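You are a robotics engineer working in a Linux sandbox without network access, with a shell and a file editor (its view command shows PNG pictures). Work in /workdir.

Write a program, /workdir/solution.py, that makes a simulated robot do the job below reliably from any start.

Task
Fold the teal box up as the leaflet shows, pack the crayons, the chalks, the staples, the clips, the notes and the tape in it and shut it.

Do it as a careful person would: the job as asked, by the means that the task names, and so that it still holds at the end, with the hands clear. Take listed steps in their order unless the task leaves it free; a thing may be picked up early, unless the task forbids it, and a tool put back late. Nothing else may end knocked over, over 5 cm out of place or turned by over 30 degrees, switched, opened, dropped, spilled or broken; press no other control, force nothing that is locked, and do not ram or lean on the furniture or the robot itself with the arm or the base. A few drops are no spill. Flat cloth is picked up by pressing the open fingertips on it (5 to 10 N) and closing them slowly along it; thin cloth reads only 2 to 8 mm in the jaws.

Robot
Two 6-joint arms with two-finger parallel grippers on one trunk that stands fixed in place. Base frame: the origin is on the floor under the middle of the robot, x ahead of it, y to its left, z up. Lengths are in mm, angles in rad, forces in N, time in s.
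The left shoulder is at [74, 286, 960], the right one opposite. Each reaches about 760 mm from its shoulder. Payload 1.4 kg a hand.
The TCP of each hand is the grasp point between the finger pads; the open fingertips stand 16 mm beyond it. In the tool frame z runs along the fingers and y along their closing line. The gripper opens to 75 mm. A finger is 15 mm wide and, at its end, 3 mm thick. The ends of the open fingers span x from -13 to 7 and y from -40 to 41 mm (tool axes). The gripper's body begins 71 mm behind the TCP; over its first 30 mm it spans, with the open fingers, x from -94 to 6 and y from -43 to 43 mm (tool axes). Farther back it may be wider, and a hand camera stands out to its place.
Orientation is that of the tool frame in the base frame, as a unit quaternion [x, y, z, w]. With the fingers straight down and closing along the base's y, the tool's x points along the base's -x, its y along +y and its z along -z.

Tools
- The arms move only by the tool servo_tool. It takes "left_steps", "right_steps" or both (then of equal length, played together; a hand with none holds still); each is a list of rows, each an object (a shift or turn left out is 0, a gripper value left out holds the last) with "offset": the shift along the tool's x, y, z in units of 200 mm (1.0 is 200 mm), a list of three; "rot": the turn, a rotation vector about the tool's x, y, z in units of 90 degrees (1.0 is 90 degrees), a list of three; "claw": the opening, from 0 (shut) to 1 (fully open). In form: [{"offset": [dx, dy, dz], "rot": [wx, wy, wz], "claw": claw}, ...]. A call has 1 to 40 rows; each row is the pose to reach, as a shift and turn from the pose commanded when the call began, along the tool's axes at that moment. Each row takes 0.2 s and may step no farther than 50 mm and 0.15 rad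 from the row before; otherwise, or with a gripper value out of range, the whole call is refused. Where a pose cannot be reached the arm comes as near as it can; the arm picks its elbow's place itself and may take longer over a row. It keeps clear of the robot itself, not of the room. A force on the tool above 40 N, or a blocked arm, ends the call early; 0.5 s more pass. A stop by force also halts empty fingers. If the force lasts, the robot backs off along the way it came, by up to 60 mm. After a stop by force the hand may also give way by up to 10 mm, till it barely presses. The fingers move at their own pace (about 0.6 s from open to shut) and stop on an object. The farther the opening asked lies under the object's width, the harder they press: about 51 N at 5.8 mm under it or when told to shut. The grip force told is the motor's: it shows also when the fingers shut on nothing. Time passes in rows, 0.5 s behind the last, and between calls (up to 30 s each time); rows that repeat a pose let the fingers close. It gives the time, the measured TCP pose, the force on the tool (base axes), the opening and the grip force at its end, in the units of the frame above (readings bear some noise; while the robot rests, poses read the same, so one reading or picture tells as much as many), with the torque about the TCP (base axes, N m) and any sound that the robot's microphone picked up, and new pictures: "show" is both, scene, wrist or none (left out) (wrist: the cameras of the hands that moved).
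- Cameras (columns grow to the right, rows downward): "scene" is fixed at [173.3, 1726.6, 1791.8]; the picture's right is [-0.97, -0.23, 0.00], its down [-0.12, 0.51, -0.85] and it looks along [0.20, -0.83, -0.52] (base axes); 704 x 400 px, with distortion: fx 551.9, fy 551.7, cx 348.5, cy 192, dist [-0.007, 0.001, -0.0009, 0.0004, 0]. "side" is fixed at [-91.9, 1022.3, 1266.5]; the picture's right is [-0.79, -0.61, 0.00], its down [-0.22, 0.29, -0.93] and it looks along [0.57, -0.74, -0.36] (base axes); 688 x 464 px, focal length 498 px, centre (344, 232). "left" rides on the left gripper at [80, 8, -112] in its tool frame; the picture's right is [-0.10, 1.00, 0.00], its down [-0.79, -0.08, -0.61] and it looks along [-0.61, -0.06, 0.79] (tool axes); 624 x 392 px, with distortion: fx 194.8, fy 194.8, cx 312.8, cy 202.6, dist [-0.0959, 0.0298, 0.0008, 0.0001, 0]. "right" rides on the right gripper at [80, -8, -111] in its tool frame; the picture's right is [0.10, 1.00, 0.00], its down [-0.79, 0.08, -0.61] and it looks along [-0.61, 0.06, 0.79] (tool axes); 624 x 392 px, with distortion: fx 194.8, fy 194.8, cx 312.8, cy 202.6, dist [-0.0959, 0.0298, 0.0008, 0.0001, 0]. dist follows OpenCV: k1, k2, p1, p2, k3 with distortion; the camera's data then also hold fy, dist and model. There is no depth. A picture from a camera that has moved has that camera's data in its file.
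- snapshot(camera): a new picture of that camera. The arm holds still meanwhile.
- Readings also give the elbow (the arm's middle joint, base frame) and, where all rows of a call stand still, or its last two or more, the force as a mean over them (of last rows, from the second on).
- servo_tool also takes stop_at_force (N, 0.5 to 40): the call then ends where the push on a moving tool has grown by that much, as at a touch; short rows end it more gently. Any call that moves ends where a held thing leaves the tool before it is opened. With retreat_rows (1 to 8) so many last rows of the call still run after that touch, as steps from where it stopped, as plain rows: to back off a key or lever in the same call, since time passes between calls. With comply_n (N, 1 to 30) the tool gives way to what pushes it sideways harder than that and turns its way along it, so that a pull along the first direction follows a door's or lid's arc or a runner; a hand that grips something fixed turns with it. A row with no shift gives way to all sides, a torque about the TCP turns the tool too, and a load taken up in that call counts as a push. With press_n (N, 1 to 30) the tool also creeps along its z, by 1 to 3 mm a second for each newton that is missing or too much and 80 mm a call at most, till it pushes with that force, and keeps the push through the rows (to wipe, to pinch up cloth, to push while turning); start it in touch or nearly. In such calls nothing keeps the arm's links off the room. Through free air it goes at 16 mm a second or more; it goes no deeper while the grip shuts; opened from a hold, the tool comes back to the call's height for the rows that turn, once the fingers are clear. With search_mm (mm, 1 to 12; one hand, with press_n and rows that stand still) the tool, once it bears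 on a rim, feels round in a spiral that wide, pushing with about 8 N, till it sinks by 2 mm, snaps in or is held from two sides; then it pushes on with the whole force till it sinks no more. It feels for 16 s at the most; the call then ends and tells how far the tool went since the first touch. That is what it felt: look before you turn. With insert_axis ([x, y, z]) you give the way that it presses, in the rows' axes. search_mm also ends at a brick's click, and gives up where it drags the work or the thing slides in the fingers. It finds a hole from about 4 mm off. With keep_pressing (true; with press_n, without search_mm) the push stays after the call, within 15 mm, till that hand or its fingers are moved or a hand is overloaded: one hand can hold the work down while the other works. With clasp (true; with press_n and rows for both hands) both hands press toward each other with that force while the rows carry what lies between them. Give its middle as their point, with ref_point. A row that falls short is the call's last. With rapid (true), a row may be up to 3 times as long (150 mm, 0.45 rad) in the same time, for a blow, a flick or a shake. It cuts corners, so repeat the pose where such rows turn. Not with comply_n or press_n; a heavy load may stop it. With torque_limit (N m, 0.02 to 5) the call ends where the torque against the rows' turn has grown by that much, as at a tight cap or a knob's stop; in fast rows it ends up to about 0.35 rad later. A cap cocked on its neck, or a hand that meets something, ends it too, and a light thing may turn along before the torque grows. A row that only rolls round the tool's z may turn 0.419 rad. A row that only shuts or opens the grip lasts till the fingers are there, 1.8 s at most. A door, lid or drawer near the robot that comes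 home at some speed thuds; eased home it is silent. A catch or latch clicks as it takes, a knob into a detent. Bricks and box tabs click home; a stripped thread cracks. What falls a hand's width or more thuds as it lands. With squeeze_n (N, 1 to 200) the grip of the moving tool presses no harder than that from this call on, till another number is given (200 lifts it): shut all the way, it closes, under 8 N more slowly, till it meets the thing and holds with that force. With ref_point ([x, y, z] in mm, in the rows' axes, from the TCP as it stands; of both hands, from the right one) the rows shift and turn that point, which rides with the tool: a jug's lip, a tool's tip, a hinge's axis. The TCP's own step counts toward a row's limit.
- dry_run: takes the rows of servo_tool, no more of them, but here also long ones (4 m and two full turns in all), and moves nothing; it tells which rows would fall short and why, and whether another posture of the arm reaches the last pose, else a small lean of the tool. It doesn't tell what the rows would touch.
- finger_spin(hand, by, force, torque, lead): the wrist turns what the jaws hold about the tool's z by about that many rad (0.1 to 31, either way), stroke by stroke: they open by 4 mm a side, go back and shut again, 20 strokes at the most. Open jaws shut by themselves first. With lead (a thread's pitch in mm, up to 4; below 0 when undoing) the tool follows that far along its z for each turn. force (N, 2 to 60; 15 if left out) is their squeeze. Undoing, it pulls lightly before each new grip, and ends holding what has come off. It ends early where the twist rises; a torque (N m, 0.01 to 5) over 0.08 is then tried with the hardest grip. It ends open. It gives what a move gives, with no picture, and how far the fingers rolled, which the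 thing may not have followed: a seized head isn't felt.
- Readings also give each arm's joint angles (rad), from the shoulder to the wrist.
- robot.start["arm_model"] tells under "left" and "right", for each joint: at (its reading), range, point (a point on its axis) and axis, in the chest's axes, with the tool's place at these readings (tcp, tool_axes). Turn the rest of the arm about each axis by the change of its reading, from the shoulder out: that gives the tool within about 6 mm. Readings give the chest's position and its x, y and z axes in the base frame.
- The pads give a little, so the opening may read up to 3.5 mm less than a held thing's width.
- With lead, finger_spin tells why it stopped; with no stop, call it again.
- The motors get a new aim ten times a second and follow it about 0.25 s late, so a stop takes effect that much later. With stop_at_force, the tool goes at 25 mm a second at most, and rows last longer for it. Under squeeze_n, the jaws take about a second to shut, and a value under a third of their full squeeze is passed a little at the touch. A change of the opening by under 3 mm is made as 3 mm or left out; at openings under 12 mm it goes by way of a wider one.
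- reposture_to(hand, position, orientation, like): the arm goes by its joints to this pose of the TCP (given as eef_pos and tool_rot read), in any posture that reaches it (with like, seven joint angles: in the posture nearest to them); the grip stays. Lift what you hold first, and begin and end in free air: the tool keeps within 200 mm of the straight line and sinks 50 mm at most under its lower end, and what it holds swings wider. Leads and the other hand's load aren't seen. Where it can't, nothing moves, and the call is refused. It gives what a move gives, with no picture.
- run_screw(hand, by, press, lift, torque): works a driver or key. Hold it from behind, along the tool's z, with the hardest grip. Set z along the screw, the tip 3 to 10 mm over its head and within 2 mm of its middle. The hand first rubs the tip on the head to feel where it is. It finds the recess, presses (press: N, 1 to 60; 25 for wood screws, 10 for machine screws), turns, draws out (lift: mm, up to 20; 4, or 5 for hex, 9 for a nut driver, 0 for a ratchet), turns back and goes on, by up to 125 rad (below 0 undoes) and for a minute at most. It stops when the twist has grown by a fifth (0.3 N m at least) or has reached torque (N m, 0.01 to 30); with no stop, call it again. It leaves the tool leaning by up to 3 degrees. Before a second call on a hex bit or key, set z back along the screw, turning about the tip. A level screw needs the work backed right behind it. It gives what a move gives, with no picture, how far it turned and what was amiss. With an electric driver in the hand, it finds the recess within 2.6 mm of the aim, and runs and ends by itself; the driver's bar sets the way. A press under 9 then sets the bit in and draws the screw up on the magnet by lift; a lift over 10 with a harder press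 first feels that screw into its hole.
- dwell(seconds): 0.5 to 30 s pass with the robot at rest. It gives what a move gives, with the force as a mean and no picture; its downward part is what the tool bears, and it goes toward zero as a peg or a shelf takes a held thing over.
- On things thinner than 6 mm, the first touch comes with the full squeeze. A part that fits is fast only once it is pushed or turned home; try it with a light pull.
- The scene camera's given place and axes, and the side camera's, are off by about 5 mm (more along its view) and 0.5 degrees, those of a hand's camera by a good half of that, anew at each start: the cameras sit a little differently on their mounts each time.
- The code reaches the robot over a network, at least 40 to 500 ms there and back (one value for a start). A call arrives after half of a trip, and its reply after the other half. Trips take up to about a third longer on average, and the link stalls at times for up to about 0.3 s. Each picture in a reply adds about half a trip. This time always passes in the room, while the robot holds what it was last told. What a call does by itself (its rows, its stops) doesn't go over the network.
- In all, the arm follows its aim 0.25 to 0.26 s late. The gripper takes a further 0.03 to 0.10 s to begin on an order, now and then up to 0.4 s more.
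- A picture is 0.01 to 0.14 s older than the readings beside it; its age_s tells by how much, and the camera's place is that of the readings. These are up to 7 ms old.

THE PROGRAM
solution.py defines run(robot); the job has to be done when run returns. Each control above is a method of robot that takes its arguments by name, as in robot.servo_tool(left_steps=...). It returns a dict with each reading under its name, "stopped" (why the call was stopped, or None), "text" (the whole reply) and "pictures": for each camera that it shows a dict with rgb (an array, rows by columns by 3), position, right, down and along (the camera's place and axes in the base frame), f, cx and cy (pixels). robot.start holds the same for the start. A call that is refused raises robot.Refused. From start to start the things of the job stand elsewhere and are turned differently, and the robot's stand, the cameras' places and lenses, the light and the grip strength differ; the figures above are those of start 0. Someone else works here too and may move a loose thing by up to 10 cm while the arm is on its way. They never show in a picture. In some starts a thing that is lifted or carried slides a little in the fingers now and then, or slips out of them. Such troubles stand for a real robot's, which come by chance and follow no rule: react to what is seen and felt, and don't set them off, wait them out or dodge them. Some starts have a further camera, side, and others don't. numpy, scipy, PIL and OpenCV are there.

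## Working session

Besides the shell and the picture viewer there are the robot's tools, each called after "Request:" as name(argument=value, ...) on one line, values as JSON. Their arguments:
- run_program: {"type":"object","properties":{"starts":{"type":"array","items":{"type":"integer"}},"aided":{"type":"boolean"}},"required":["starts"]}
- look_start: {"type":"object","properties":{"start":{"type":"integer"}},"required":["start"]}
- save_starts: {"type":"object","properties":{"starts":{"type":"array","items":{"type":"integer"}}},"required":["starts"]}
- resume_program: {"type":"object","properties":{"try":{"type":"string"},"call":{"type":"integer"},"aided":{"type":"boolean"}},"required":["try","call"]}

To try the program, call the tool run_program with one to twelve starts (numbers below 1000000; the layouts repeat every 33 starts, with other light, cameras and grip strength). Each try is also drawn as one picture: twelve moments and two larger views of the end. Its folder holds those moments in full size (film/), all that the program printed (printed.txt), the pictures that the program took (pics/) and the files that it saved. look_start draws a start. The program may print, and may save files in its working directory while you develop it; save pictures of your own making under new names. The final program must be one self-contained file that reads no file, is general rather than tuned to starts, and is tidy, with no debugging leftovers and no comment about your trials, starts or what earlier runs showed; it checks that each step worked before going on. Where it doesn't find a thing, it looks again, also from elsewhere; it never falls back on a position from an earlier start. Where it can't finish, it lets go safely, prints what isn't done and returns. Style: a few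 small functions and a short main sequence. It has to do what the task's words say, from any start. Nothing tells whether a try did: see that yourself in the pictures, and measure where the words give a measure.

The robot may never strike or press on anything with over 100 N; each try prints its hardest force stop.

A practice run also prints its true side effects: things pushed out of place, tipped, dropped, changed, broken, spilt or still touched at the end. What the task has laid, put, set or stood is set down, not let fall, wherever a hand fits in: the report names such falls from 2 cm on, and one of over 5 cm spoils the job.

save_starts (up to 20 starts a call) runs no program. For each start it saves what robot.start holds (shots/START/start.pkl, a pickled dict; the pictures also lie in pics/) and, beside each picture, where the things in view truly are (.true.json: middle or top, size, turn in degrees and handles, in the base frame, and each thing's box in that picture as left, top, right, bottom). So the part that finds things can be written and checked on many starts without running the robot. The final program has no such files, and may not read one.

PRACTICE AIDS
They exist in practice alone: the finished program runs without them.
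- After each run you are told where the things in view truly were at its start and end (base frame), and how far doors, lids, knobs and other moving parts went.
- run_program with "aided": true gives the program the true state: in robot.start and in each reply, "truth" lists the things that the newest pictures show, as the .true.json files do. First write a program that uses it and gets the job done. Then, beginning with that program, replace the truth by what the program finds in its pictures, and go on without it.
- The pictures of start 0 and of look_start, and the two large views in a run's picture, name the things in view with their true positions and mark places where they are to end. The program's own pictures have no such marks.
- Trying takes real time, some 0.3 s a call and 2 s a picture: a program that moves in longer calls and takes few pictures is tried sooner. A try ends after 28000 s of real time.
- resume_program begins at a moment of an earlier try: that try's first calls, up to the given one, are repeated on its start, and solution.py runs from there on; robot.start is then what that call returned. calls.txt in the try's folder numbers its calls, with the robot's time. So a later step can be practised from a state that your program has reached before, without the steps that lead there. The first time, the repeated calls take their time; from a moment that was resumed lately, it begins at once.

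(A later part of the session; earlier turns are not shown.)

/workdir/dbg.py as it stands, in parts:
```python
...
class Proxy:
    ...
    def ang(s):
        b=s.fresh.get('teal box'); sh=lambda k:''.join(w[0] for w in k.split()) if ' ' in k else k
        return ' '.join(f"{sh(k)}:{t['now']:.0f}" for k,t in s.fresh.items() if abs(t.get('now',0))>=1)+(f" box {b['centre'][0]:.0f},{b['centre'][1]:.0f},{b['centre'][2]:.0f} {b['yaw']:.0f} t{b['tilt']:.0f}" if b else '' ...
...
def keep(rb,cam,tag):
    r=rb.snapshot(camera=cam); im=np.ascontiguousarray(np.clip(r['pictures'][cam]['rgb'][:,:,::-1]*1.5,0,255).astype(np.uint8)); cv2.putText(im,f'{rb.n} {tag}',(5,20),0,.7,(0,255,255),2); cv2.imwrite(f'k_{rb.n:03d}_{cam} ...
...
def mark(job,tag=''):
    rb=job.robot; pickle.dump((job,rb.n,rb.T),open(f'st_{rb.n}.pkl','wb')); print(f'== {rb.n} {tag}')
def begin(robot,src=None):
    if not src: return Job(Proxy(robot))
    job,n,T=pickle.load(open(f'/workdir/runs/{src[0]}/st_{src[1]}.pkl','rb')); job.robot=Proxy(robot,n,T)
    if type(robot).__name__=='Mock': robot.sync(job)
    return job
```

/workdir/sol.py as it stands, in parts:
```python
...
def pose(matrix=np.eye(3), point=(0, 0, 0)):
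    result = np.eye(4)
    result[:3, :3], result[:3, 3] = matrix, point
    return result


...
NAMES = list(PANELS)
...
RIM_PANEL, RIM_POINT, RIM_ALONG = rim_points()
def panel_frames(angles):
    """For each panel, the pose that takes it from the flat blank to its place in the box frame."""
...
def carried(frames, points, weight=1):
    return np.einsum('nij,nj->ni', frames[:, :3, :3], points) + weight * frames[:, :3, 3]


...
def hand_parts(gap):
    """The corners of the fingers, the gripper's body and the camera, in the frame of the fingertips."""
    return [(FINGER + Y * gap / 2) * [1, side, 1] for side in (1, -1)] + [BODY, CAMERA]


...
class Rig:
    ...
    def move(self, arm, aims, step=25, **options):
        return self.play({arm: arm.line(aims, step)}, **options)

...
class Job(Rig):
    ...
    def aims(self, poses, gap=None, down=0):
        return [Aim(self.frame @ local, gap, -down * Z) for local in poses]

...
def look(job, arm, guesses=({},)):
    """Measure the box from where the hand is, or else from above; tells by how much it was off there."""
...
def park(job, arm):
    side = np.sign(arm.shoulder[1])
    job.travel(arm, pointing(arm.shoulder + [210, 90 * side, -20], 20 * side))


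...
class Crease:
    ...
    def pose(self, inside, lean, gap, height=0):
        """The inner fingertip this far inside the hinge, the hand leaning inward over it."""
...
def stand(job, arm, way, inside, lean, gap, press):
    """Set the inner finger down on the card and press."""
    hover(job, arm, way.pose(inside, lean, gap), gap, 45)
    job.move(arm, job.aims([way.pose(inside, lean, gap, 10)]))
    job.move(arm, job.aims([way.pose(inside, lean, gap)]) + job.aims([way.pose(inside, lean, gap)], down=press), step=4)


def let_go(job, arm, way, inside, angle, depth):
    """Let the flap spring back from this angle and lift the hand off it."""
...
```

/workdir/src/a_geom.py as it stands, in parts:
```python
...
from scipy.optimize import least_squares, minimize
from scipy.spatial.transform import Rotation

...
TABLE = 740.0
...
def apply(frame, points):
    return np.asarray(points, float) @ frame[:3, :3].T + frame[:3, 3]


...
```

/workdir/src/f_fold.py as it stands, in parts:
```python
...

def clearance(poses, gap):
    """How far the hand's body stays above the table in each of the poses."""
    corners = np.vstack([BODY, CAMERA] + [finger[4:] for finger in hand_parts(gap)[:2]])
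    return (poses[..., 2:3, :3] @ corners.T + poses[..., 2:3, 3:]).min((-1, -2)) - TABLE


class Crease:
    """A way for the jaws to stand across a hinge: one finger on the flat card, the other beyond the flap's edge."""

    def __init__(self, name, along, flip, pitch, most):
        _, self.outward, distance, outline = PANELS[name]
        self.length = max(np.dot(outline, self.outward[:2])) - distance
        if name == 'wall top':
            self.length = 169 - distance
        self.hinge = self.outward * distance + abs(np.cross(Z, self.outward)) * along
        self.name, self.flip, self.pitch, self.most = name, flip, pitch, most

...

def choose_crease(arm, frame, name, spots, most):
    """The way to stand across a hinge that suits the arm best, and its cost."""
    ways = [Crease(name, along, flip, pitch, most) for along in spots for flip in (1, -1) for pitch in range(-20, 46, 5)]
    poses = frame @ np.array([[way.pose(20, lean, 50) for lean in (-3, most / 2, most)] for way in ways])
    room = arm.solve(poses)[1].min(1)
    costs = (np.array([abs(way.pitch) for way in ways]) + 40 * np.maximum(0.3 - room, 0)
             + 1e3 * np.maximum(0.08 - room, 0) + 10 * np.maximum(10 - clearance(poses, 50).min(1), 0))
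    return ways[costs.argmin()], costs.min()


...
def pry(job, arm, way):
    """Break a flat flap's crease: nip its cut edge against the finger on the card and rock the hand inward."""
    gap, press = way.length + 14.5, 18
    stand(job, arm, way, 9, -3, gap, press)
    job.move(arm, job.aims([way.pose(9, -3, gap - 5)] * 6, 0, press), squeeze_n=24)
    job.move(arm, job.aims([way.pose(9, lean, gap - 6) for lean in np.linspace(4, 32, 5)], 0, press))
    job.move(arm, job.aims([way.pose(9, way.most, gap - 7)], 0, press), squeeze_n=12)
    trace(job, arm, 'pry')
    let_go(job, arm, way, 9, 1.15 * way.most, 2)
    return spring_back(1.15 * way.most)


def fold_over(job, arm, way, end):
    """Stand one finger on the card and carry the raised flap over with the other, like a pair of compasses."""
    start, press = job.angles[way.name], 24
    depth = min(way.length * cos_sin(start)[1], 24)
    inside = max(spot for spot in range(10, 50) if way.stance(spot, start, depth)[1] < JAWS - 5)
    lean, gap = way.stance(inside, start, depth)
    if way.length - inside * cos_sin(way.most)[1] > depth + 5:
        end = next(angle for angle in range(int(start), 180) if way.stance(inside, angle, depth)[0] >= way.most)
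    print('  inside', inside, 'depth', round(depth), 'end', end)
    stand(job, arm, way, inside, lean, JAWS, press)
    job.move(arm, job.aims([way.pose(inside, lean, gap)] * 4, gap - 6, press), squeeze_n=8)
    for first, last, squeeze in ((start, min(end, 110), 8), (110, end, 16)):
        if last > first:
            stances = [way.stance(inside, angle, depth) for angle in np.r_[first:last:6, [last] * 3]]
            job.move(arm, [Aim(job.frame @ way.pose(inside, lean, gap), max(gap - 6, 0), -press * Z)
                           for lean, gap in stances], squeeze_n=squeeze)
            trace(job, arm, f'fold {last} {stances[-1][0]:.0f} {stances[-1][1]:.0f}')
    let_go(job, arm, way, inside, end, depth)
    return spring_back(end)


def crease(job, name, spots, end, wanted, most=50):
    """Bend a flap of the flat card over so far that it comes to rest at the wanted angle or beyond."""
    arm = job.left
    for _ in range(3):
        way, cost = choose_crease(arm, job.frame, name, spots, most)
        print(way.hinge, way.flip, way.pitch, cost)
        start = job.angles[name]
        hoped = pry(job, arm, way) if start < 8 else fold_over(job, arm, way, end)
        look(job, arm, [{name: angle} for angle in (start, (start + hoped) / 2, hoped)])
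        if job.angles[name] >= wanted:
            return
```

```bash
cd /workdir; cat mock.py mont.py mk.py
```

```text
"""kinematic stand-in for smoke tests"""
from dbg import *
import dv,copy
class Mock:
    class Refused(Exception): pass
    def __init__(s,n,state=None):
        s.start=pickle.load(open(f'/workdir/shots/{n}/start.pkl','rb')); s.A={h:Arm(s.start,h) for h in ('left','right')}
        b=dv.truth(n)['teal box']; s.B=on_table(*b['centre'][:2],b['yaw']); s.ang={k:0 for k in NAMES}; s.start['truth']=list(dv.truth(n).values()); s.rows=0; s.rays=None
    def reply(s,pics={}):
        r={'text':'','stopped':None,'pictures':pics}
        for h,a in s.A.items():
            r.update({h+'_joint angles':np.insert(a.read,2,0),h+'_opening':a.opening,h+'_wrist_force':[0,0,0],h+'_torque':[0,0,0],h+'_gripper_force':0,h+'_eef_pos':a.command[:3,3],h+'_tool_rot':Rotation.from_matrix(a.command[:3,:3]).as_quat()})
        return r
    def servo_tool(s,left_steps=None,right_steps=None,**k):
        for h,R in (('left',left_steps),('right',right_steps)):
            if not R: continue
            a=s.A[h]; assert len(R)<=40; P=a.command; s.rows+=len(R)
            for r in R:
                T=a.command@pose(rot(np.array(r['rot'])*np.pi/2),np.array(r['offset'])*200); d,g=apart(P,T); assert d<=50 and g<=8.59,(d,g); assert 0<=r['claw']<=1; P=T; q=a.solve((P@shift(0,0,16))[None])[0][0]; a.read=np.clip(a.read,q-STICTION,q+STICTION)
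            a.command=P; a.opening=R[-1]['claw']*75
        return s.reply()
    def sync(s,job):
        s.job=job; s.B=job.frame; s.ang=dict(job.angles); s.A={a.name:copy.deepcopy(a) for a in job.arms}
    def dwell(s,seconds): return s.reply()
    def snapshot(s,camera):
        p=dict(s.start['pictures'][camera])
        if camera in s.A:
            a=s.A[camera]; T=a.tip()@a.mount; p.update(position=T[:3,3],right=T[:3,0],down=T[:3,1],along=T[:3,2])
        v=View(p); H,W=v.teal.shape; px=np.mgrid[:H:2,:W:2].reshape(2,-1).T[:,::-1]
        d,t=cast(inv(v.pose)@s.B@panel_frames(s.ang),v.rays(px)); im=np.where(t[:,None],[25,85,85],np.where(d[:,None]<1e8,[60,45,30],110)).reshape(H//2,W//2,3)
        p['rgb']=cv2.resize(im.astype(np.uint8),(W,H),interpolation=cv2.INTER_NEAREST); return {'text':'','stopped':None,'pictures':{camera:p}}
if __name__=='__main__':
    import solution,os; os.makedirs('/tmp/m',exist_ok=True); os.chdir('/tmp/m'); m=Mock(int(sys.argv[1])); solution.run(m); print('rows',m.rows)
import sys,glob,cv2,numpy as np
d=sorted(glob.glob('/workdir/runs/'+sys.argv[1]+'*'))[-1]; pat=sys.argv[2] if len(sys.argv)>2 else 'k_*'; n=int(sys.argv[3]) if len(sys.argv)>3 else 3; sc=float(sys.argv[4]) if len(sys.argv)>4 else 1
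fs=sorted(sum((glob.glob(d+'/'+p+'.[pj][np]g') for p in pat.split(',')),[])); ims=[cv2.resize(cv2.imread(f),(int(624*sc),int(392*sc)),interpolation=cv2.INTER_AREA if sc<1 else cv2.INTER_CUBIC) for f in fs]
while len(ims)%n: ims.append(ims[0]*0)
cv2.imwrite('/workdir/v/a.png',np.vstack([np.hstack(ims[i:i+n]) for i in range(0,len(ims),n)])); print(d,len(fs))
import glob
open('/workdir/sol.py','w').write('\n\n'.join(open(f).read() for f in sorted(glob.glob('/workdir/src/[a-z]_*.py'))))
```

Request:
resume_program(try="runs/027_start15", call=94, aided=true)

```text
start 15: the program ran to its end; ended at 284 s after 42 calls; force stops 0; side effects: none; picture: runs/029_start15/film.png
truly, at the start (base frame, mm): teal box middle [409.0, 184.0, 741.0], turned -99.0 degrees; crayons middle [448.0, -168.0, 761.0], turned 40.0 degrees; teal box inside top [410.0, 183.0, 743.0], turned -99.0 degrees; chalks middle [532.0, -97.0, 761.0], turned 40.0 degrees; staples middle [504.0, -235.0, 760.0], turned 40.0 degrees; clips middle [589.0, -165.0, 761.0], turned 40.0 degrees; notes middle [561.0, -303.0, 761.0], turned 40.0 degrees; tape middle [645.0, -232.0, 761.0], turned 40.0 degrees; teal box right front ear middle [290.0, 73.0, 741.0], turned to -0.0 degrees (shut 90.0, open 0.0); teal box right side middle [387.0, 56.0, 741.0], turned to 0.0 degrees (shut 90.0, open 0.0); teal box front wall middle [313.0, 200.0, 741.0], turned to -0.0 degrees (shut 90.0, open 0.0); teal box wall top middle [288.0, 204.0, 741.0], turned to -0.0 degrees (shut 90.0, open 0.0); teal box inner wall middle [263.0, 208.0, 741.0], turned to -0.0 degrees (shut 90.0, open 0.0); teal box right back ear middle [482.0, 41.0, 741.0], turned to 0.0 degrees (shut 90.0, open 0.0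); teal box back wall middle [504.0, 168.0, 741.0], turned to -0.0 degrees (shut 90.0, open 0.0); teal box left front ear middle [332.0, 327.0, 741.0], turned to -0.0 degrees (shut 90.0, open 0.0)
truly, at the end (base frame, mm): teal box middle [432.0, 192.0, 742.0], turned -103.0 degrees; crayons middle [448.0, -168.0, 761.0], turned 40.0 degrees; teal box inside top [434.0, 191.0, 743.0], turned -103.0 degrees; chalks middle [532.0, -97.0, 761.0], turned 40.0 degrees; staples middle [504.0, -235.0, 760.0], turned 40.0 degrees; clips middle [589.0, -165.0, 761.0], turned 40.0 degrees; notes middle [561.0, -303.0, 761.0], turned 40.0 degrees; tape middle [645.0, -232.0, 761.0], turned 40.0 degrees; teal box inner wall middle [288.0, 225.0, 745.0], turned to 9.2 degrees (shut 90.0, open 0.0); teal box wall top middle [312.0, 219.0, 742.0], turned to -0.7 degrees (shut 90.0, open 0.0); teal box front wall middle [338.0, 213.0, 742.0], turned to -0.1 degrees (shut 90.0, open 0.0); teal box left front ear middle [371.0, 293.0, 769.0], turned to 67.9 degrees (shut 90.0, open 0.0); teal box right front ear middle [333.0, 123.0, 771.0], turned to 68.3 degrees (shut 90.0, open 0.0); teal box left side middle [457.0, 300.0, 764.0], turned to 78.0 degrees (shut 90.0, open 0.0); teal box right side middle [407.0, 81.0, 763.0], turned to 71.2 degrees (shut 90.0, open 0.0); teal box back wall middle [526.0, 170.0, 742.0], turned to 0.0 degrees (shut 90.0, open 0.0)
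truly, parts that move: teal box right front ear turns from 90 (shut) to 0 (open) degrees: -0 at the start, -0 to 128.9 on the way, 68.3 at the end; teal box right side turns from 90 (shut) to 0 (open) degrees: 0 at the start, 0 to 75.7 on the way, 71.2 at the end; teal box front wall turns from 90 (shut) to 0 (open) degrees: -0 at the start, -0.2 to 0.1 on the way, -0.1 at the end; teal box wall top turns from 90 (shut) to 0 (open) degrees: -0 at the start, -0.7 to 10 on the way, -0.7 at the end; teal box inner wall turns from 90 (shut) to 0 (open) degrees: -0 at the start, -0 to 27.4 on the way, 9.2 at the end; teal box right back ear turns from 90 (shut) to 0 (open) degrees: 0 at the start, 0 to 0.3 on the way, 0.3 at the end; teal box back wall turns from 90 (shut) to 0 (open) degrees: -0 at the start, -0 to 0.1 on the way, 0 at the end; teal box left front ear turns from 90 (shut) to 0 (open) degrees: -0 at the start, -0 to 127.7 on the way, 67.9 at the end
98 seel ok 0.96 d[-2.1  0.5 -2.7] rs:77 ls:77 | ls:78 box 414,183,741 -99 t0
  hold [60.  50.   3.1] [ 0.1  0.5 -0.8] 37.0 7.0 0.4
103 ear l [-71.5 -55.1  18.4] F [ 1.1 -5.5  2.5] o 0.0 lfe:128 rs:76 ls:81 box 414,183,741 -99 t0
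108 seel ok 0.98 d[-0.9  0.9  1.3] rs:76 ls:79 lfe:68 | lfe:68 ls:78 rs:76 box 414,183,742 -99 t0
112 seer ok 0.96 d[ 0.6  0.9 -0.8] rs:75 ls:79 lfe:68 | rs:76 lfe:68 ls:78 box 414,183,742 -99 t0
  hold [-60.   50.    3.2] [ 0.1 -0.4 -0.9] 25.0 18.0 1.07
117 ear r [ 76.4 -49.7  16.1] F [ 3.1 -2.   0.2] o 0.0 rfe:128 ls:78 rs:72 lfe:68 box 414,183,741 -99 t0
122 seer ok 0.94 d[ 1.4 -1.1 -0.3] rs:73 rfe:69 ls:78 lfe:69 | rfe:69 rs:71 lfe:68 ls:78 box 414,183,741 -99 t0
== 122 
[ -20.  -119.1   -0. ] -1 0 3.8035707004201114
126 seel ok 1.00 d[-0.6 -0.2 -0.2] rs:72 rfe:68 ls:79 lfe:69 | lfe:68 rfe:69 ls:78 rs:71 box 414,183,741 -99 t0
  ! 131 ['stopped in row 2 (left hand): the held thing left the tool; the commanded pose is now the measured one']
132 pry l [ -26.  -122.9   18.1] F [ 0.2 -0.5  0.9] o 0.0 iw:9 lfe:88 rfe:68 ls:84 rs:71 box 424,188,741 -101 t0
136 seel ok 0.91 d[19.5 15.8  1.2] wt:5 rs:73 rfe:68 ls:79 lfe:69 | iw:9 lfe:68 rfe:68 ls:78 rs:71 box 432,192,742 -103 t0
== 136
```

```bash
cd /workdir; python3 mont.py 029 'k_103*,k_117*,k_122*,k_126*,k_13*' 3 0.9
```

```text
/workdir/runs/029_start15 6
```

View /workdir/v/a.png

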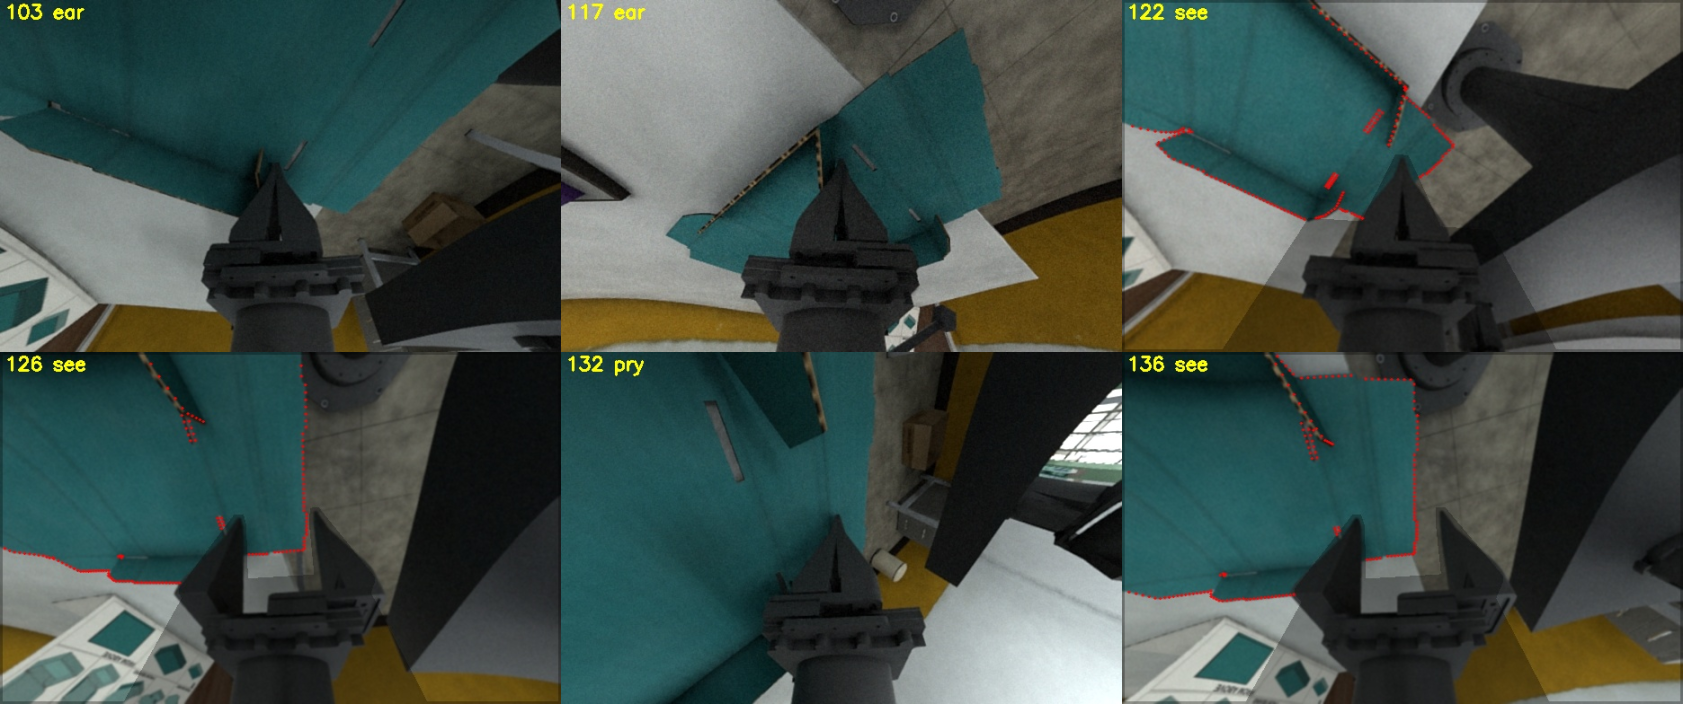

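View /workdir/start0/pics/000_side.png

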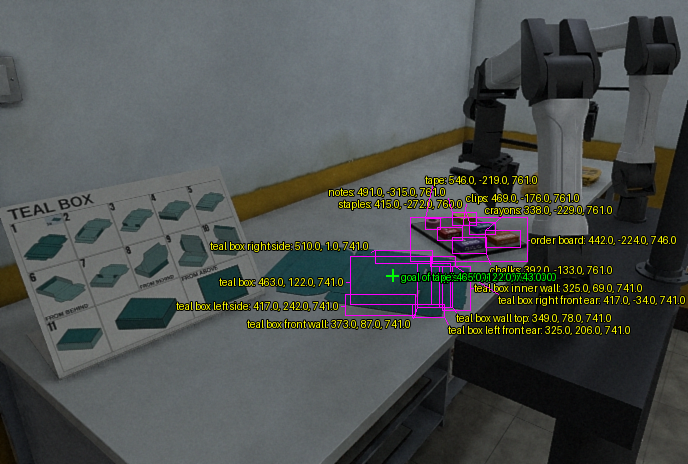

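```bash
cd /workdir; python3 - <<'E'
import re
s=open('src/f_fold.py').read()
old=s[s.index('def clearance'):s.index('class Crease')]
new='''def raised(job, but=()):
    """Points on the rims of the panels that stand off the table."""
    rim = carried(panel_frames(job.angles)[RIM_PANEL], RIM_POINT)
    wanted = (rim[:, 2] > 8) & ~np.isin(RIM_PANEL, [NAMES.index(name) for name in but])
    return apply(job.frame, np.vstack([rim[wanted][::2], -Z * 1e3]))


def clearance(poses, gap, points):
    """How far the hand stays from these points, and its body from the table, in each of the poses."""
    parts = hand_parts(gap)
    corners = np.vstack([parts[0][4:], parts[1][4:], *parts[2:]])
    room = (poses[..., 2:3, :3] @ corners.T + poses[..., 2:3, 3:]).min((-1, -2)) - TABLE
    local = (points - poses[..., None, :3, 3]) @ poses[..., :3, :3]
    for part in parts:
        faces = np.unique(ConvexHull(part).equations.round(3), axis=0)
        room = np.minimum(room, (local @ faces[:, :3].T + faces[:, 3]).max(-1).min(-1))
    return room


'''
s=s.replace(old,new)
s=s.replace('''        if name == 'wall top':
            self.length = 169 - distance
''','''        if name == 'wall top':
            self.length = 169 - distance
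        self.force = 2.1 * np.ptp(np.dot(outline, np.cross(Z, self.outward)[:2])) / min(self.length, 45)
''')
s=s.replace('def choose_crease(arm, frame, name, spots, most):','def choose_crease(job, arm, name, spots, most):')
s=s.replace('poses = frame @ np.array([[way.pose','poses = job.frame @ np.array([[way.pose')
s=s.replace("    costs = (np.array","    free = clearance(poses, 50, raised(job, (name, 'inner wall'))).min(1)\n    costs = (np.array")
s=s.replace("np.maximum(10 - clearance(poses, 50).min(1), 0))","np.maximum(10 - free, 0))")
s=s.replace("0, press), squeeze_n=12)","0, press), squeeze_n=2 * way.force)")
s=s.replace("gap - 6, press), squeeze_n=8)","gap - 6, press), squeeze_n=1.25 * way.force)")
s=s.replace("((start, min(end, 110), 8), (110, end, 16))","((start, min(end, 110), 1.25), (110, end, 2.5))")
s=s.replace("for lean, gap in stances], squeeze_n=squeeze)","for lean, gap in stances], squeeze_n=squeeze * way.force)")
s=s.replace("choose_crease(arm, job.frame, name, spots, most)\n        print","choose_crease(job, arm, name, spots, most)\n        print")
open('src/f_fold.py','w').write(s)
s=open('src/a_geom.py').read()
s=s.replace("from scipy.spatial.transform","from scipy.spatial import ConvexHull\nfrom scipy.spatial.transform")
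open('src/a_geom.py','w').write(s)
E
python3 mk.py
cat > solution.py <<'E'
import sys; sys.path.insert(0,'/workdir')
from dbg import *
def run(robot):
    job=begin(robot,('029_start15',122)); arm=job.left
    park(job,job.right)
    name='wall top'; way,cost=choose_crease(job,arm,name,(-30,-20,-10,0,10,20,30),45); print(way.hinge,way.flip,way.pitch,cost,way.force)
    pry(job,arm,way); look(job,arm,[{'inner wall':a} for a in (0,20)]); mark(job)
    job.angles['wall top']+=job.angles['inner wall']; job.angles['inner wall']=0
    if job.angles[name]>6:
        fold_over(job,arm,way,178); look(job,arm,[{name:a,'inner wall':b} for a,b in ((45,45),(10,80),(10,50),(0,25))]); mark(job)
E
python3 mock.py 15 | tail
```

```text
[   0.  -119.1    0. ] -1 0 3.834681190172826 9.697333333333335
126 seel ok 0.96 d[-0.72  0.36  1.05] rs:73 rfe:69 ls:76 lfe:69 |  box 409,184,741 -99 t0
132 pry l [ -3.05 -65.94 -46.97] F [0. 0. 0.] o 0.0  box 409,184,741 -99 t0
136 seel ok 1.00 d[ 0.28  0.54 -0.45] rs:72 rfe:69 ls:78 lfe:70 |  box 409,184,741 -99 t0
== 136 
rows 88
```

Request:
resume_program(try="runs/029_start15", call=122, aided=true)

```text
start 15: the program ran to its end; ended at 282 s after 14 calls; force stops 0; side effects: none; picture: runs/030_start15/film.png
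truly, at the start (base frame, mm): teal box middle [409.0, 184.0, 741.0], turned -99.0 degrees; crayons middle [448.0, -168.0, 761.0], turned 40.0 degrees; teal box inside top [410.0, 183.0, 743.0], turned -99.0 degrees; chalks middle [532.0, -97.0, 761.0], turned 40.0 degrees; staples middle [504.0, -235.0, 760.0], turned 40.0 degrees; clips middle [589.0, -165.0, 761.0], turned 40.0 degrees; notes middle [561.0, -303.0, 761.0], turned 40.0 degrees; tape middle [645.0, -232.0, 761.0], turned 40.0 degrees; teal box right front ear middle [290.0, 73.0, 741.0], turned to -0.0 degrees (shut 90.0, open 0.0); teal box right side middle [387.0, 56.0, 741.0], turned to 0.0 degrees (shut 90.0, open 0.0); teal box front wall middle [313.0, 200.0, 741.0], turned to -0.0 degrees (shut 90.0, open 0.0); teal box wall top middle [288.0, 204.0, 741.0], turned to -0.0 degrees (shut 90.0, open 0.0); teal box inner wall middle [263.0, 208.0, 741.0], turned to -0.0 degrees (shut 90.0, open 0.0); teal box right back ear middle [482.0, 41.0, 741.0], turned to 0.0 degrees (shut 90.0, open 0.0); teal box back wall middle [504.0, 168.0, 741.0], turned to -0.0 degrees (shut 90.0, open 0.0); teal box left front ear middle [332.0, 327.0, 741.0], turned to -0.0 degrees (shut 90.0, open 0.0)
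truly, at the end (base frame, mm): teal box middle [415.0, 183.0, 742.0], turned -100.0 degrees; crayons middle [448.0, -168.0, 761.0], turned 40.0 degrees; teal box inside top [417.0, 183.0, 743.0], turned -100.0 degrees; chalks middle [532.0, -97.0, 761.0], turned 40.0 degrees; staples middle [504.0, -235.0, 760.0], turned 40.0 degrees; clips middle [589.0, -165.0, 761.0], turned 40.0 degrees; notes middle [561.0, -303.0, 761.0], turned 40.0 degrees; tape middle [645.0, -232.0, 761.0], turned 40.0 degrees; teal box wall top middle [294.0, 204.0, 742.0], turned to 0.8 degrees (shut 90.0, open 0.0); teal box inner wall middle [269.0, 208.0, 742.0], turned to -0.2 degrees (shut 90.0, open 0.0); teal box front wall middle [320.0, 199.0, 742.0], turned to -0.5 degrees (shut 90.0, open 0.0); teal box left front ear middle [349.0, 281.0, 769.0], turned to 67.7 degrees (shut 90.0, open 0.0); teal box right front ear middle [321.0, 109.0, 772.0], turned to 68.4 degrees (shut 90.0, open 0.0); teal box left side middle [434.0, 293.0, 764.0], turned to 77.9 degrees (shut 90.0, open 0.0); teal box right side middle [396.0, 71.0, 763.0], turned to 71.2 degrees (shut 90.0, open 0.0); teal box back wall middle [511.0, 167.0, 741.0], turned to 0.1 degrees (shut 90.0, open 0.0)
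truly, parts that move: teal box right front ear turns from 90 (shut) to 0 (open) degrees: -0 at the start, -0 to 128.9 on the way, 68.4 at the end; teal box right side turns from 90 (shut) to 0 (open) degrees: 0 at the start, 0 to 75.7 on the way, 71.2 at the end; teal box front wall turns from 90 (shut) to 0 (open) degrees: -0 at the start, -0.5 to 0.1 on the way, -0.5 at the end; teal box wall top turns from 90 (shut) to 0 (open) degrees: -0 at the start, -0 to 0.9 on the way, 0.8 at the end; teal box inner wall turns from 90 (shut) to 0 (open) degrees: -0 at the start, -0.2 to -0 on the way, -0.2 at the end; teal box right back ear turns from 90 (shut) to 0 (open) degrees: 0 at the start, 0 to 0.3 on the way, 0.3 at the end; teal box back wall turns from 90 (shut) to 0 (open) degrees: -0 at the start, -0 to 0.1 on the way, 0.1 at the end; teal box left front ear turns from 90 (shut) to 0 (open) degrees: -0 at the start, -0 to 127.7 on the way, 67.7 at the end
[   0.  -119.1    0. ] -1 0 3.834681190172826 9.697333333333335
126 seel ok 0.91 d[-1.1 -0.2  0.2] rs:72 rfe:68 ls:79 lfe:69 | lfe:68 rfe:69 ls:78 rs:71 box 414,183,741 -99 t0
132 pry l [  -2.5 -119.2    6.8] F [-1.  -3.1 13.8] o 0.0 lfe:68 rfe:68 ls:78 rs:71 box 413,184,742 -99 t0
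136 seel ok 0.89 d[1.4 0.4 1.8] rs:72 rfe:68 ls:79 lfe:69 | lfe:68 rfe:68 ls:78 rs:71 box 415,183,742 -100 t0
== 136
```

```bash
cd /workdir; ls runs/030_start15 runs/030_start15/film; sed -n '126,134p' runs/030_start15/calls.txt | cut -c1-400; python3 mont.py 030 'k_*' 3 1
```

```text
runs/030_start15:
calls.txt
film
film.png
k_126_left.jpg
k_132_left.jpg
k_136_left.jpg
m_126.pkl
m_136.pkl
pics
printed.txt
solution.py
st_136.pkl

runs/030_start15/film:
00_173s.png
01_184s.png
02_195s.png
03_195s.png
04_206s.png
05_220s.png
06_232s.png
07_246s.png
08_259s.png
09_259s.png
10_274s.png
11_282s.png
126 265.1 s snapshot
127 266.9 s servo_tool
128 269.6 s servo_tool
129 271.6 s servo_tool
130 273.8 s servo_tool
131 275.1 s servo_tool
132 275.4 s snapshot
133 278.2 s servo_tool
134 280.3 s servo_tool
/workdir/runs/030_start15 3
```

View /workdir/v/a.png

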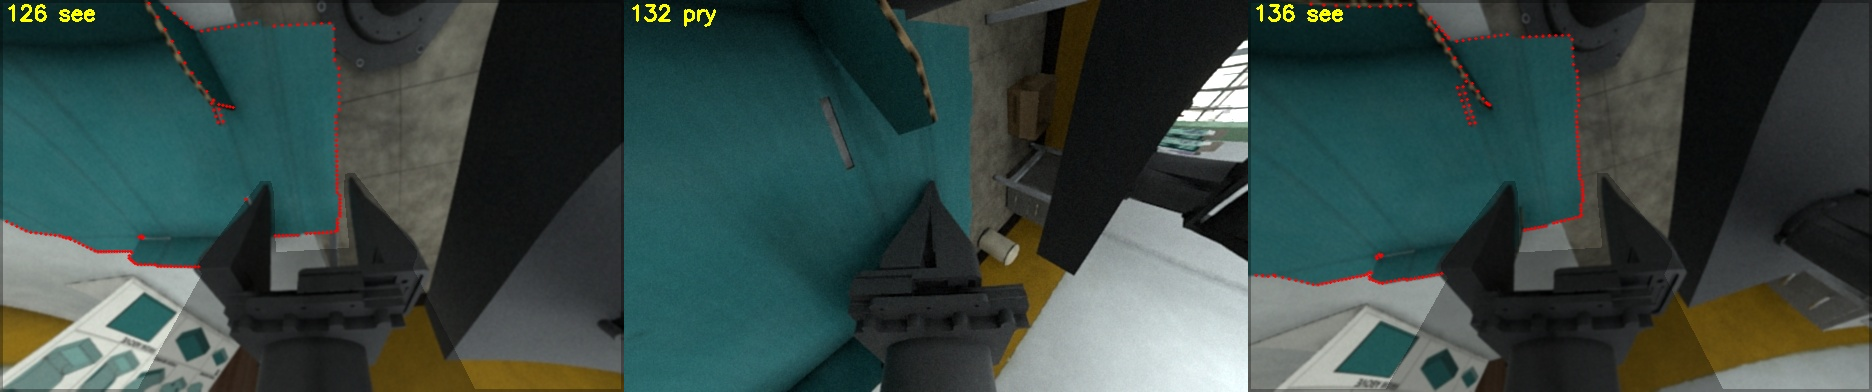

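```bash
cd /workdir; cat > solution.py <<'E'
import sys; sys.path.insert(0,'/workdir')
from dbg import *
def tr(job,arm,tag):
    rb=job.robot; r=rb.r; g=r[arm.name+'_gripper_force']; keep(rb,arm.name,tag); L=job.local(arm)
    A,B=apply(L,[[0,arm.opening/2,0],[0,-arm.opening/2,0]])
    print(rb.n,tag,'tips',A[1:],B[1:],'F',arm.force@job.frame[:3,:3],'o',arm.opening,'g',g,rb.ang().replace('lfe:68','').replace('rfe:68',''))
def pry2(job,arm,way,press,lean0,sq,inside=9):
    gap=way.length+inside+5.5
    stand(job,arm,way,inside,lean0,gap,press); tr(job,arm,'stand')
    job.move(arm,job.aims([way.pose(inside,lean0,gap-5)]*6,0,press),squeeze_n=10); tr(job,arm,'sq10')
    if arm.opening>gap-12:
        job.move(arm,job.aims([way.pose(inside,lean0,gap-5)]*2,0,press),squeeze_n=sq); tr(job,arm,f'sq{sq}')
        job.move(arm,job.aims([way.pose(inside,l,gap-6) for l in np.linspace(lean0+7,18,3)],0,press)); tr(job,arm,'18')
        job.move(arm,job.aims([way.pose(inside,l,gap-7) for l in np.linspace(24,45,4)],0,press)); tr(job,arm,'45')
    let_go(job,arm,way,inside,52,2)
    look(job,arm,[{'inner wall':a} for a in (0,20)]); mark(job)
    return job.angles['wall top']+job.angles['inner wall']>6
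def run(robot):
    job=begin(robot,('029_start15',122)); arm=job.left
    park(job,job.right)
    name='wall top'; way,cost=choose_crease(job,arm,name,(0,),45)
    pry2(job,arm,way,18,-3,24) or pry2(job,arm,way,28,-3,22) or pry2(job,arm,way,24,-12,22)
E
python3 mock.py 15 | tail -3
```

```text
159 seel ok 0.97 d[ 0.06 -0.2  -0.38] rs:72 rfe:69 ls:78 lfe:70 |  box 409,184,741 -99 t0
== 159 
rows 168
```

Request:
resume_program(try="runs/029_start15", call=122, aided=true)

```text
start 15: the program ran to its end; ended at 314 s after 37 calls; force stops 0; side effects: none; picture: runs/031_start15/film.png
truly, at the start (base frame, mm): teal box middle [409.0, 184.0, 741.0], turned -99.0 degrees; crayons middle [448.0, -168.0, 761.0], turned 40.0 degrees; teal box inside top [410.0, 183.0, 743.0], turned -99.0 degrees; chalks middle [532.0, -97.0, 761.0], turned 40.0 degrees; staples middle [504.0, -235.0, 760.0], turned 40.0 degrees; clips middle [589.0, -165.0, 761.0], turned 40.0 degrees; notes middle [561.0, -303.0, 761.0], turned 40.0 degrees; tape middle [645.0, -232.0, 761.0], turned 40.0 degrees; teal box right front ear middle [290.0, 73.0, 741.0], turned to -0.0 degrees (shut 90.0, open 0.0); teal box right side middle [387.0, 56.0, 741.0], turned to 0.0 degrees (shut 90.0, open 0.0); teal box front wall middle [313.0, 200.0, 741.0], turned to -0.0 degrees (shut 90.0, open 0.0); teal box wall top middle [288.0, 204.0, 741.0], turned to -0.0 degrees (shut 90.0, open 0.0); teal box inner wall middle [263.0, 208.0, 741.0], turned to -0.0 degrees (shut 90.0, open 0.0); teal box right back ear middle [482.0, 41.0, 741.0], turned to 0.0 degrees (shut 90.0, open 0.0); teal box back wall middle [504.0, 168.0, 741.0], turned to -0.0 degrees (shut 90.0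, open 0.0); teal box left front ear middle [332.0, 327.0, 741.0], turned to -0.0 degrees (shut 90.0, open 0.0)
truly, at the end (base frame, mm): teal box middle [417.0, 183.0, 742.0], turned -100.0 degrees; crayons middle [448.0, -168.0, 761.0], turned 40.0 degrees; teal box inside top [419.0, 183.0, 743.0], turned -100.0 degrees; chalks middle [532.0, -97.0, 761.0], turned 40.0 degrees; staples middle [504.0, -235.0, 760.0], turned 40.0 degrees; clips middle [589.0, -165.0, 761.0], turned 40.0 degrees; notes middle [561.0, -303.0, 761.0], turned 40.0 degrees; tape middle [645.0, -232.0, 761.0], turned 40.0 degrees; teal box inner wall middle [272.0, 208.0, 749.0], turned to 20.9 degrees (shut 90.0, open 0.0); teal box wall top middle [296.0, 204.0, 742.0], turned to -1.0 degrees (shut 90.0, open 0.0); teal box front wall middle [322.0, 200.0, 742.0], turned to -0.6 degrees (shut 90.0, open 0.0); teal box left front ear middle [351.0, 281.0, 770.0], turned to 67.6 degrees (shut 90.0, open 0.0); teal box right front ear middle [322.0, 110.0, 772.0], turned to 68.3 degrees (shut 90.0, open 0.0); teal box left side middle [436.0, 293.0, 764.0], turned to 77.9 degrees (shut 90.0, open 0.0); teal box right side middle [398.0, 71.0, 763.0], turned to 71.2 degrees (shut 90.0, open 0.0); teal box back wall middle [512.0, 167.0, 742.0], turned to 0.1 degrees (shut 90.0, open 0.0)
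truly, parts that move: teal box right front ear turns from 90 (shut) to 0 (open) degrees: -0 at the start, -0 to 68.6 on the way, 68.3 at the end; teal box right side turns from 90 (shut) to 0 (open) degrees: 0 at the start, 0 to 71.2 on the way, 71.2 at the end; teal box front wall turns from 90 (shut) to 0 (open) degrees: -0 at the start, -0.8 to -0 on the way, -0.6 at the end; teal box wall top turns from 90 (shut) to 0 (open) degrees: -0 at the start, -1.1 to 10.7 on the way, -1 at the end; teal box inner wall turns from 90 (shut) to 0 (open) degrees: -0 at the start, -0.1 to 49.2 on the way, 20.9 at the end; teal box right back ear turns from 90 (shut) to 0 (open) degrees: 0 at the start, 0 to 0.3 on the way, 0.3 at the end; teal box back wall turns from 90 (shut) to 0 (open) degrees: -0 at the start, -0 to 0.1 on the way, 0.1 at the end; teal box left front ear turns from 90 (shut) to 0 (open) degrees: -0 at the start, -0 to 67.9 on the way, 67.6 at the end
126 seel ok 0.91 d[-0.2 -0.5  0.5] rs:72 rfe:68 ls:78 lfe:69 | lfe:68 rfe:69 ls:78 rs:71 box 414,183,741 -99 t0
129 stand tips [-179.9    0. ] [-116.1    2.6] F [-0.9 -2.6 24.6] o 63.9 g 0.1  rfe:69 ls:78 rs:71 box 414,183,742 -99 t0
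131 sq10 tips [-170.9    1. ] [-115.8    2.8] F [-1.  -1.7 22.3] o 55.2 g 11.2 wt:1   ls:78 rs:71 box 414,183,742 -99 t0
133 sq24 tips [-170.8    1. ] [-115.9    2.8] F [-0.6 -1.6 22.1] o 54.9 g 20.0 wt:1   ls:78 rs:71 box 414,183,742 -99 t0
135 18 tips [-158.9   17.5] [-120.6    4.7] F [-1.3 -3.7 17.2] o 40.3 g 0.1   ls:78 rs:71 box 415,184,742 -99 t0
137 45 tips [-122.7    7.4] [-122.3    7. ] F [-1.2 -3.4 14.6] o 0.6 g 0.1   ls:78 rs:71 box 412,184,742 -99 t0
141 seel ok 0.90 d[-1.5  1.9  1.5] iw:-2 rs:72 rfe:68 ls:79 lfe:69 | rfe:68 lfe:68 ls:78 rs:71 box 414,184,742 -100 t0
== 141 
144 seel ok 0.93 d[ 2.1 -0.1 -1. ] iw:-2 rs:72 rfe:67 ls:79 lfe:69 | lfe:68 rfe:68 ls:78 rs:71 box 414,184,742 -100 t0
147 stand tips [-187.    -3.1] [-122.6   -2.3] F [-1.5 -3.4 31.5] o 64.5 g 0.2 wt:1   ls:78 rs:71 box 414,184,742 -100 t0
149 sq10 tips [-175.8   -2.3] [-120.    -0.9] F [ 0.  -2.9 26.4] o 55.8 g 12.1 wt:1   ls:78 rs:71 box 414,184,742 -100 t0
151 sq22 tips [-174.8   -2.2] [-119.    -0.6] F [ 0.5 -2.4 25. ] o 55.8 g 21.5 wt:1   ls:78 rs:71 box 414,184,742 -100 t0
153 18 tips [-163.3   18.2] [-120.8    3.5] F [ 0.5 -1.5 26.7] o 45.0 g 21.3 iw:15 wt:11   ls:78 rs:71 box 415,184,742 -100 t0
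155 45 tips [-148.9   33.3] [-121.8    5.5] F [-0.5 -5.3 26.7] o 38.8 g 11.6 iw:49 wt:3   ls:78 rs:71 box 416,184,742 -100 t0
159 seel ok 0.86 d[ 1.8 -1.   0.6] iw:18 rs:73 rfe:68 ls:79 lfe:69 | iw:21 wt:-1 lfe:68 rfe:68 ls:78 rs:71 box 417,183,742 -100 t0
== 159
```

```bash
cd /workdir; cat > solution.py <<'E'
import sys; sys.path.insert(0,'/workdir')
from dbg import *
def run(robot):
    job=begin(robot,('031_start15',159)); arm=job.left
    name='wall top'; way,cost=choose_crease(job,arm,name,(0,),45)
    job.angles['inner wall']=21; job.angles['wall top']=0
    import sol
    s=sol.stand
    def st(*a):
        job.angles['inner wall']=21; job.angles['wall top']=0; s(*a)
    sol.stand=st
    job.angles['wall top']=19
    fold_over(job,arm,way,178); look(job,arm,[{name:a,'inner wall':b} for a,b in ((45,45),(10,80),(10,50),(0,25))]); mark(job)
E
python3 mock.py 15 | tail -5
```

```text
162 seel ok 0.98 d[-0.3   0.23  0.67] iw:19 rs:73 rfe:68 ls:81 lfe:69 |  box 409,184,741 -99 t0
167 fold 88 45 52 l [ -6.76 -31.13 -69.61] F [0. 0. 0.] o 45.697345506307386  box 409,184,741 -99 t0
171 seel ok 1.00 d[-0.31 -0.15 -0.58] wt:-3 iw:21 rs:72 rfe:68 ls:79 lfe:69 |  box 409,184,741 -99 t0
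== 171 
rows 56
```

Request:
resume_program(try="runs/031_start15", call=159, aided=true)

```text
start 15: the program ran to its end; ended at 337 s after 12 calls; force stops 0; side effects: none; picture: runs/032_start15/film.png
truly, at the start (base frame, mm): teal box middle [409.0, 184.0, 741.0], turned -99.0 degrees; crayons middle [448.0, -168.0, 761.0], turned 40.0 degrees; teal box inside top [410.0, 183.0, 743.0], turned -99.0 degrees; chalks middle [532.0, -97.0, 761.0], turned 40.0 degrees; staples middle [504.0, -235.0, 760.0], turned 40.0 degrees; clips middle [589.0, -165.0, 761.0], turned 40.0 degrees; notes middle [561.0, -303.0, 761.0], turned 40.0 degrees; tape middle [645.0, -232.0, 761.0], turned 40.0 degrees; teal box right front ear middle [290.0, 73.0, 741.0], turned to -0.0 degrees (shut 90.0, open 0.0); teal box right side middle [387.0, 56.0, 741.0], turned to 0.0 degrees (shut 90.0, open 0.0); teal box front wall middle [313.0, 200.0, 741.0], turned to -0.0 degrees (shut 90.0, open 0.0); teal box wall top middle [288.0, 204.0, 741.0], turned to -0.0 degrees (shut 90.0, open 0.0); teal box inner wall middle [263.0, 208.0, 741.0], turned to -0.0 degrees (shut 90.0, open 0.0); teal box right back ear middle [482.0, 41.0, 741.0], turned to 0.0 degrees (shut 90.0, open 0.0); teal box back wall middle [504.0, 168.0, 741.0], turned to -0.0 degrees (shut 90.0, open 0.0); teal box left front ear middle [332.0, 327.0, 741.0], turned to -0.0 degrees (shut 90.0, open 0.0)
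truly, at the end (base frame, mm): teal box middle [417.0, 183.0, 742.0], turned -100.0 degrees; crayons middle [448.0, -168.0, 761.0], turned 40.0 degrees; teal box inside top [419.0, 183.0, 743.0], turned -100.0 degrees; chalks middle [532.0, -97.0, 761.0], turned 40.0 degrees; staples middle [504.0, -235.0, 760.0], turned 40.0 degrees; clips middle [589.0, -165.0, 761.0], turned 40.0 degrees; notes middle [561.0, -303.0, 761.0], turned 40.0 degrees; tape middle [645.0, -232.0, 761.0], turned 40.0 degrees; teal box inner wall middle [278.0, 207.0, 758.0], turned to 46.8 degrees (shut 90.0, open 0.0); teal box wall top middle [296.0, 204.0, 742.0], turned to 0.9 degrees (shut 90.0, open 0.0); teal box front wall middle [322.0, 200.0, 742.0], turned to 0.0 degrees (shut 90.0, open 0.0); teal box left front ear middle [351.0, 281.0, 769.0], turned to 67.6 degrees (shut 90.0, open 0.0); teal box right front ear middle [322.0, 110.0, 771.0], turned to 68.2 degrees (shut 90.0, open 0.0); teal box left side middle [436.0, 293.0, 764.0], turned to 77.9 degrees (shut 90.0, open 0.0); teal box right side middle [398.0, 71.0, 763.0], turned to 71.2 degrees (shut 90.0, open 0.0); teal box back wall middle [512.0, 167.0, 742.0], turned to -0.1 degrees (shut 90.0, open 0.0)
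truly, parts that move: teal box right front ear turns from 90 (shut) to 0 (open) degrees: -0 at the start, -0 to 68.6 on the way, 68.2 at the end; teal box right side turns from 90 (shut) to 0 (open) degrees: 0 at the start, 0 to 71.2 on the way, 71.2 at the end; teal box front wall turns from 90 (shut) to 0 (open) degrees: -0 at the start, -0.8 to -0 on the way, 0 at the end; teal box wall top turns from 90 (shut) to 0 (open) degrees: -0 at the start, -1.1 to 10.7 on the way, 0.9 at the end; teal box inner wall turns from 90 (shut) to 0 (open) degrees: -0 at the start, -0.1 to 89.1 on the way, 46.8 at the end; teal box right back ear turns from 90 (shut) to 0 (open) degrees: 0 at the start, 0 to 0.3 on the way, 0.3 at the end; teal box back wall turns from 90 (shut) to 0 (open) degrees: -0 at the start, -0.2 to 0.1 on the way, -0.1 at the end; teal box left front ear turns from 90 (shut) to 0 (open) degrees: -0 at the start, -0 to 67.9 on the way, 67.6 at the end
  inside 23 depth 16 end 88
162 seel ok 0.90 d[ 0.6  0.7 -0.9] iw:20 rs:72 rfe:67 ls:79 lfe:69 | iw:21 wt:-1 lfe:68 rfe:68 ls:78 rs:71 box 417,183,742 -100 t0
167 fold 88 45 52 l [  -2.3 -110.8   21. ] F [ 0.  -3.  25.2] o 44.6 iw:89 wt:9 lfe:68 rfe:68 ls:78 rs:71 box 417,183,742 -100 t0
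171 seel ok 0.88 d[-1.  -0.5  0.7] wt:-2 iw:50 rs:72 rfe:68 ls:79 lfe:69 | iw:47 lfe:68 rfe:68 ls:78 rs:71 box 417,183,742 -100 t0
== 171
```

```bash
cd /workdir; cat > solution.py <<'E'
import sys; sys.path.insert(0,'/workdir')
from dbg import *
def run(robot):
    job=begin(robot,('032_start15',171)); arm=job.left
    name='wall top'; way,cost=choose_crease(job,arm,name,(0,),45)
    import sol
    s=sol.stand
    def st(*a):
        job.angles['inner wall']=47; job.angles['wall top']=0; s(*a)
    sol.stand=st
    job.angles['wall top']=42
    fold_over(job,arm,way,178); look(job,arm,[{name:a,'inner wall':b} for a,b in ((45,45),(10,80),(10,50),(30,60))]); mark(job)
E
python3 mock.py 15 | tail -5
```

```text
179 fold 110 45 40 l [ -7.78 -24.15 -74.17] F [0. 0. 0.] o 34.33253421067413  box 409,184,741 -99 t0
181 fold 111 45 40 l [ -7.65 -23.43 -75.46] F [0. 0. 0.] o 33.74159497211249  box 409,184,741 -99 t0
185 seel ok 0.99 d[-0.06 -0.16 -0.7 ] wt:4 iw:45 rs:72 rfe:68 ls:78 lfe:70 |  box 409,184,741 -99 t0
== 185 
rows 59
```

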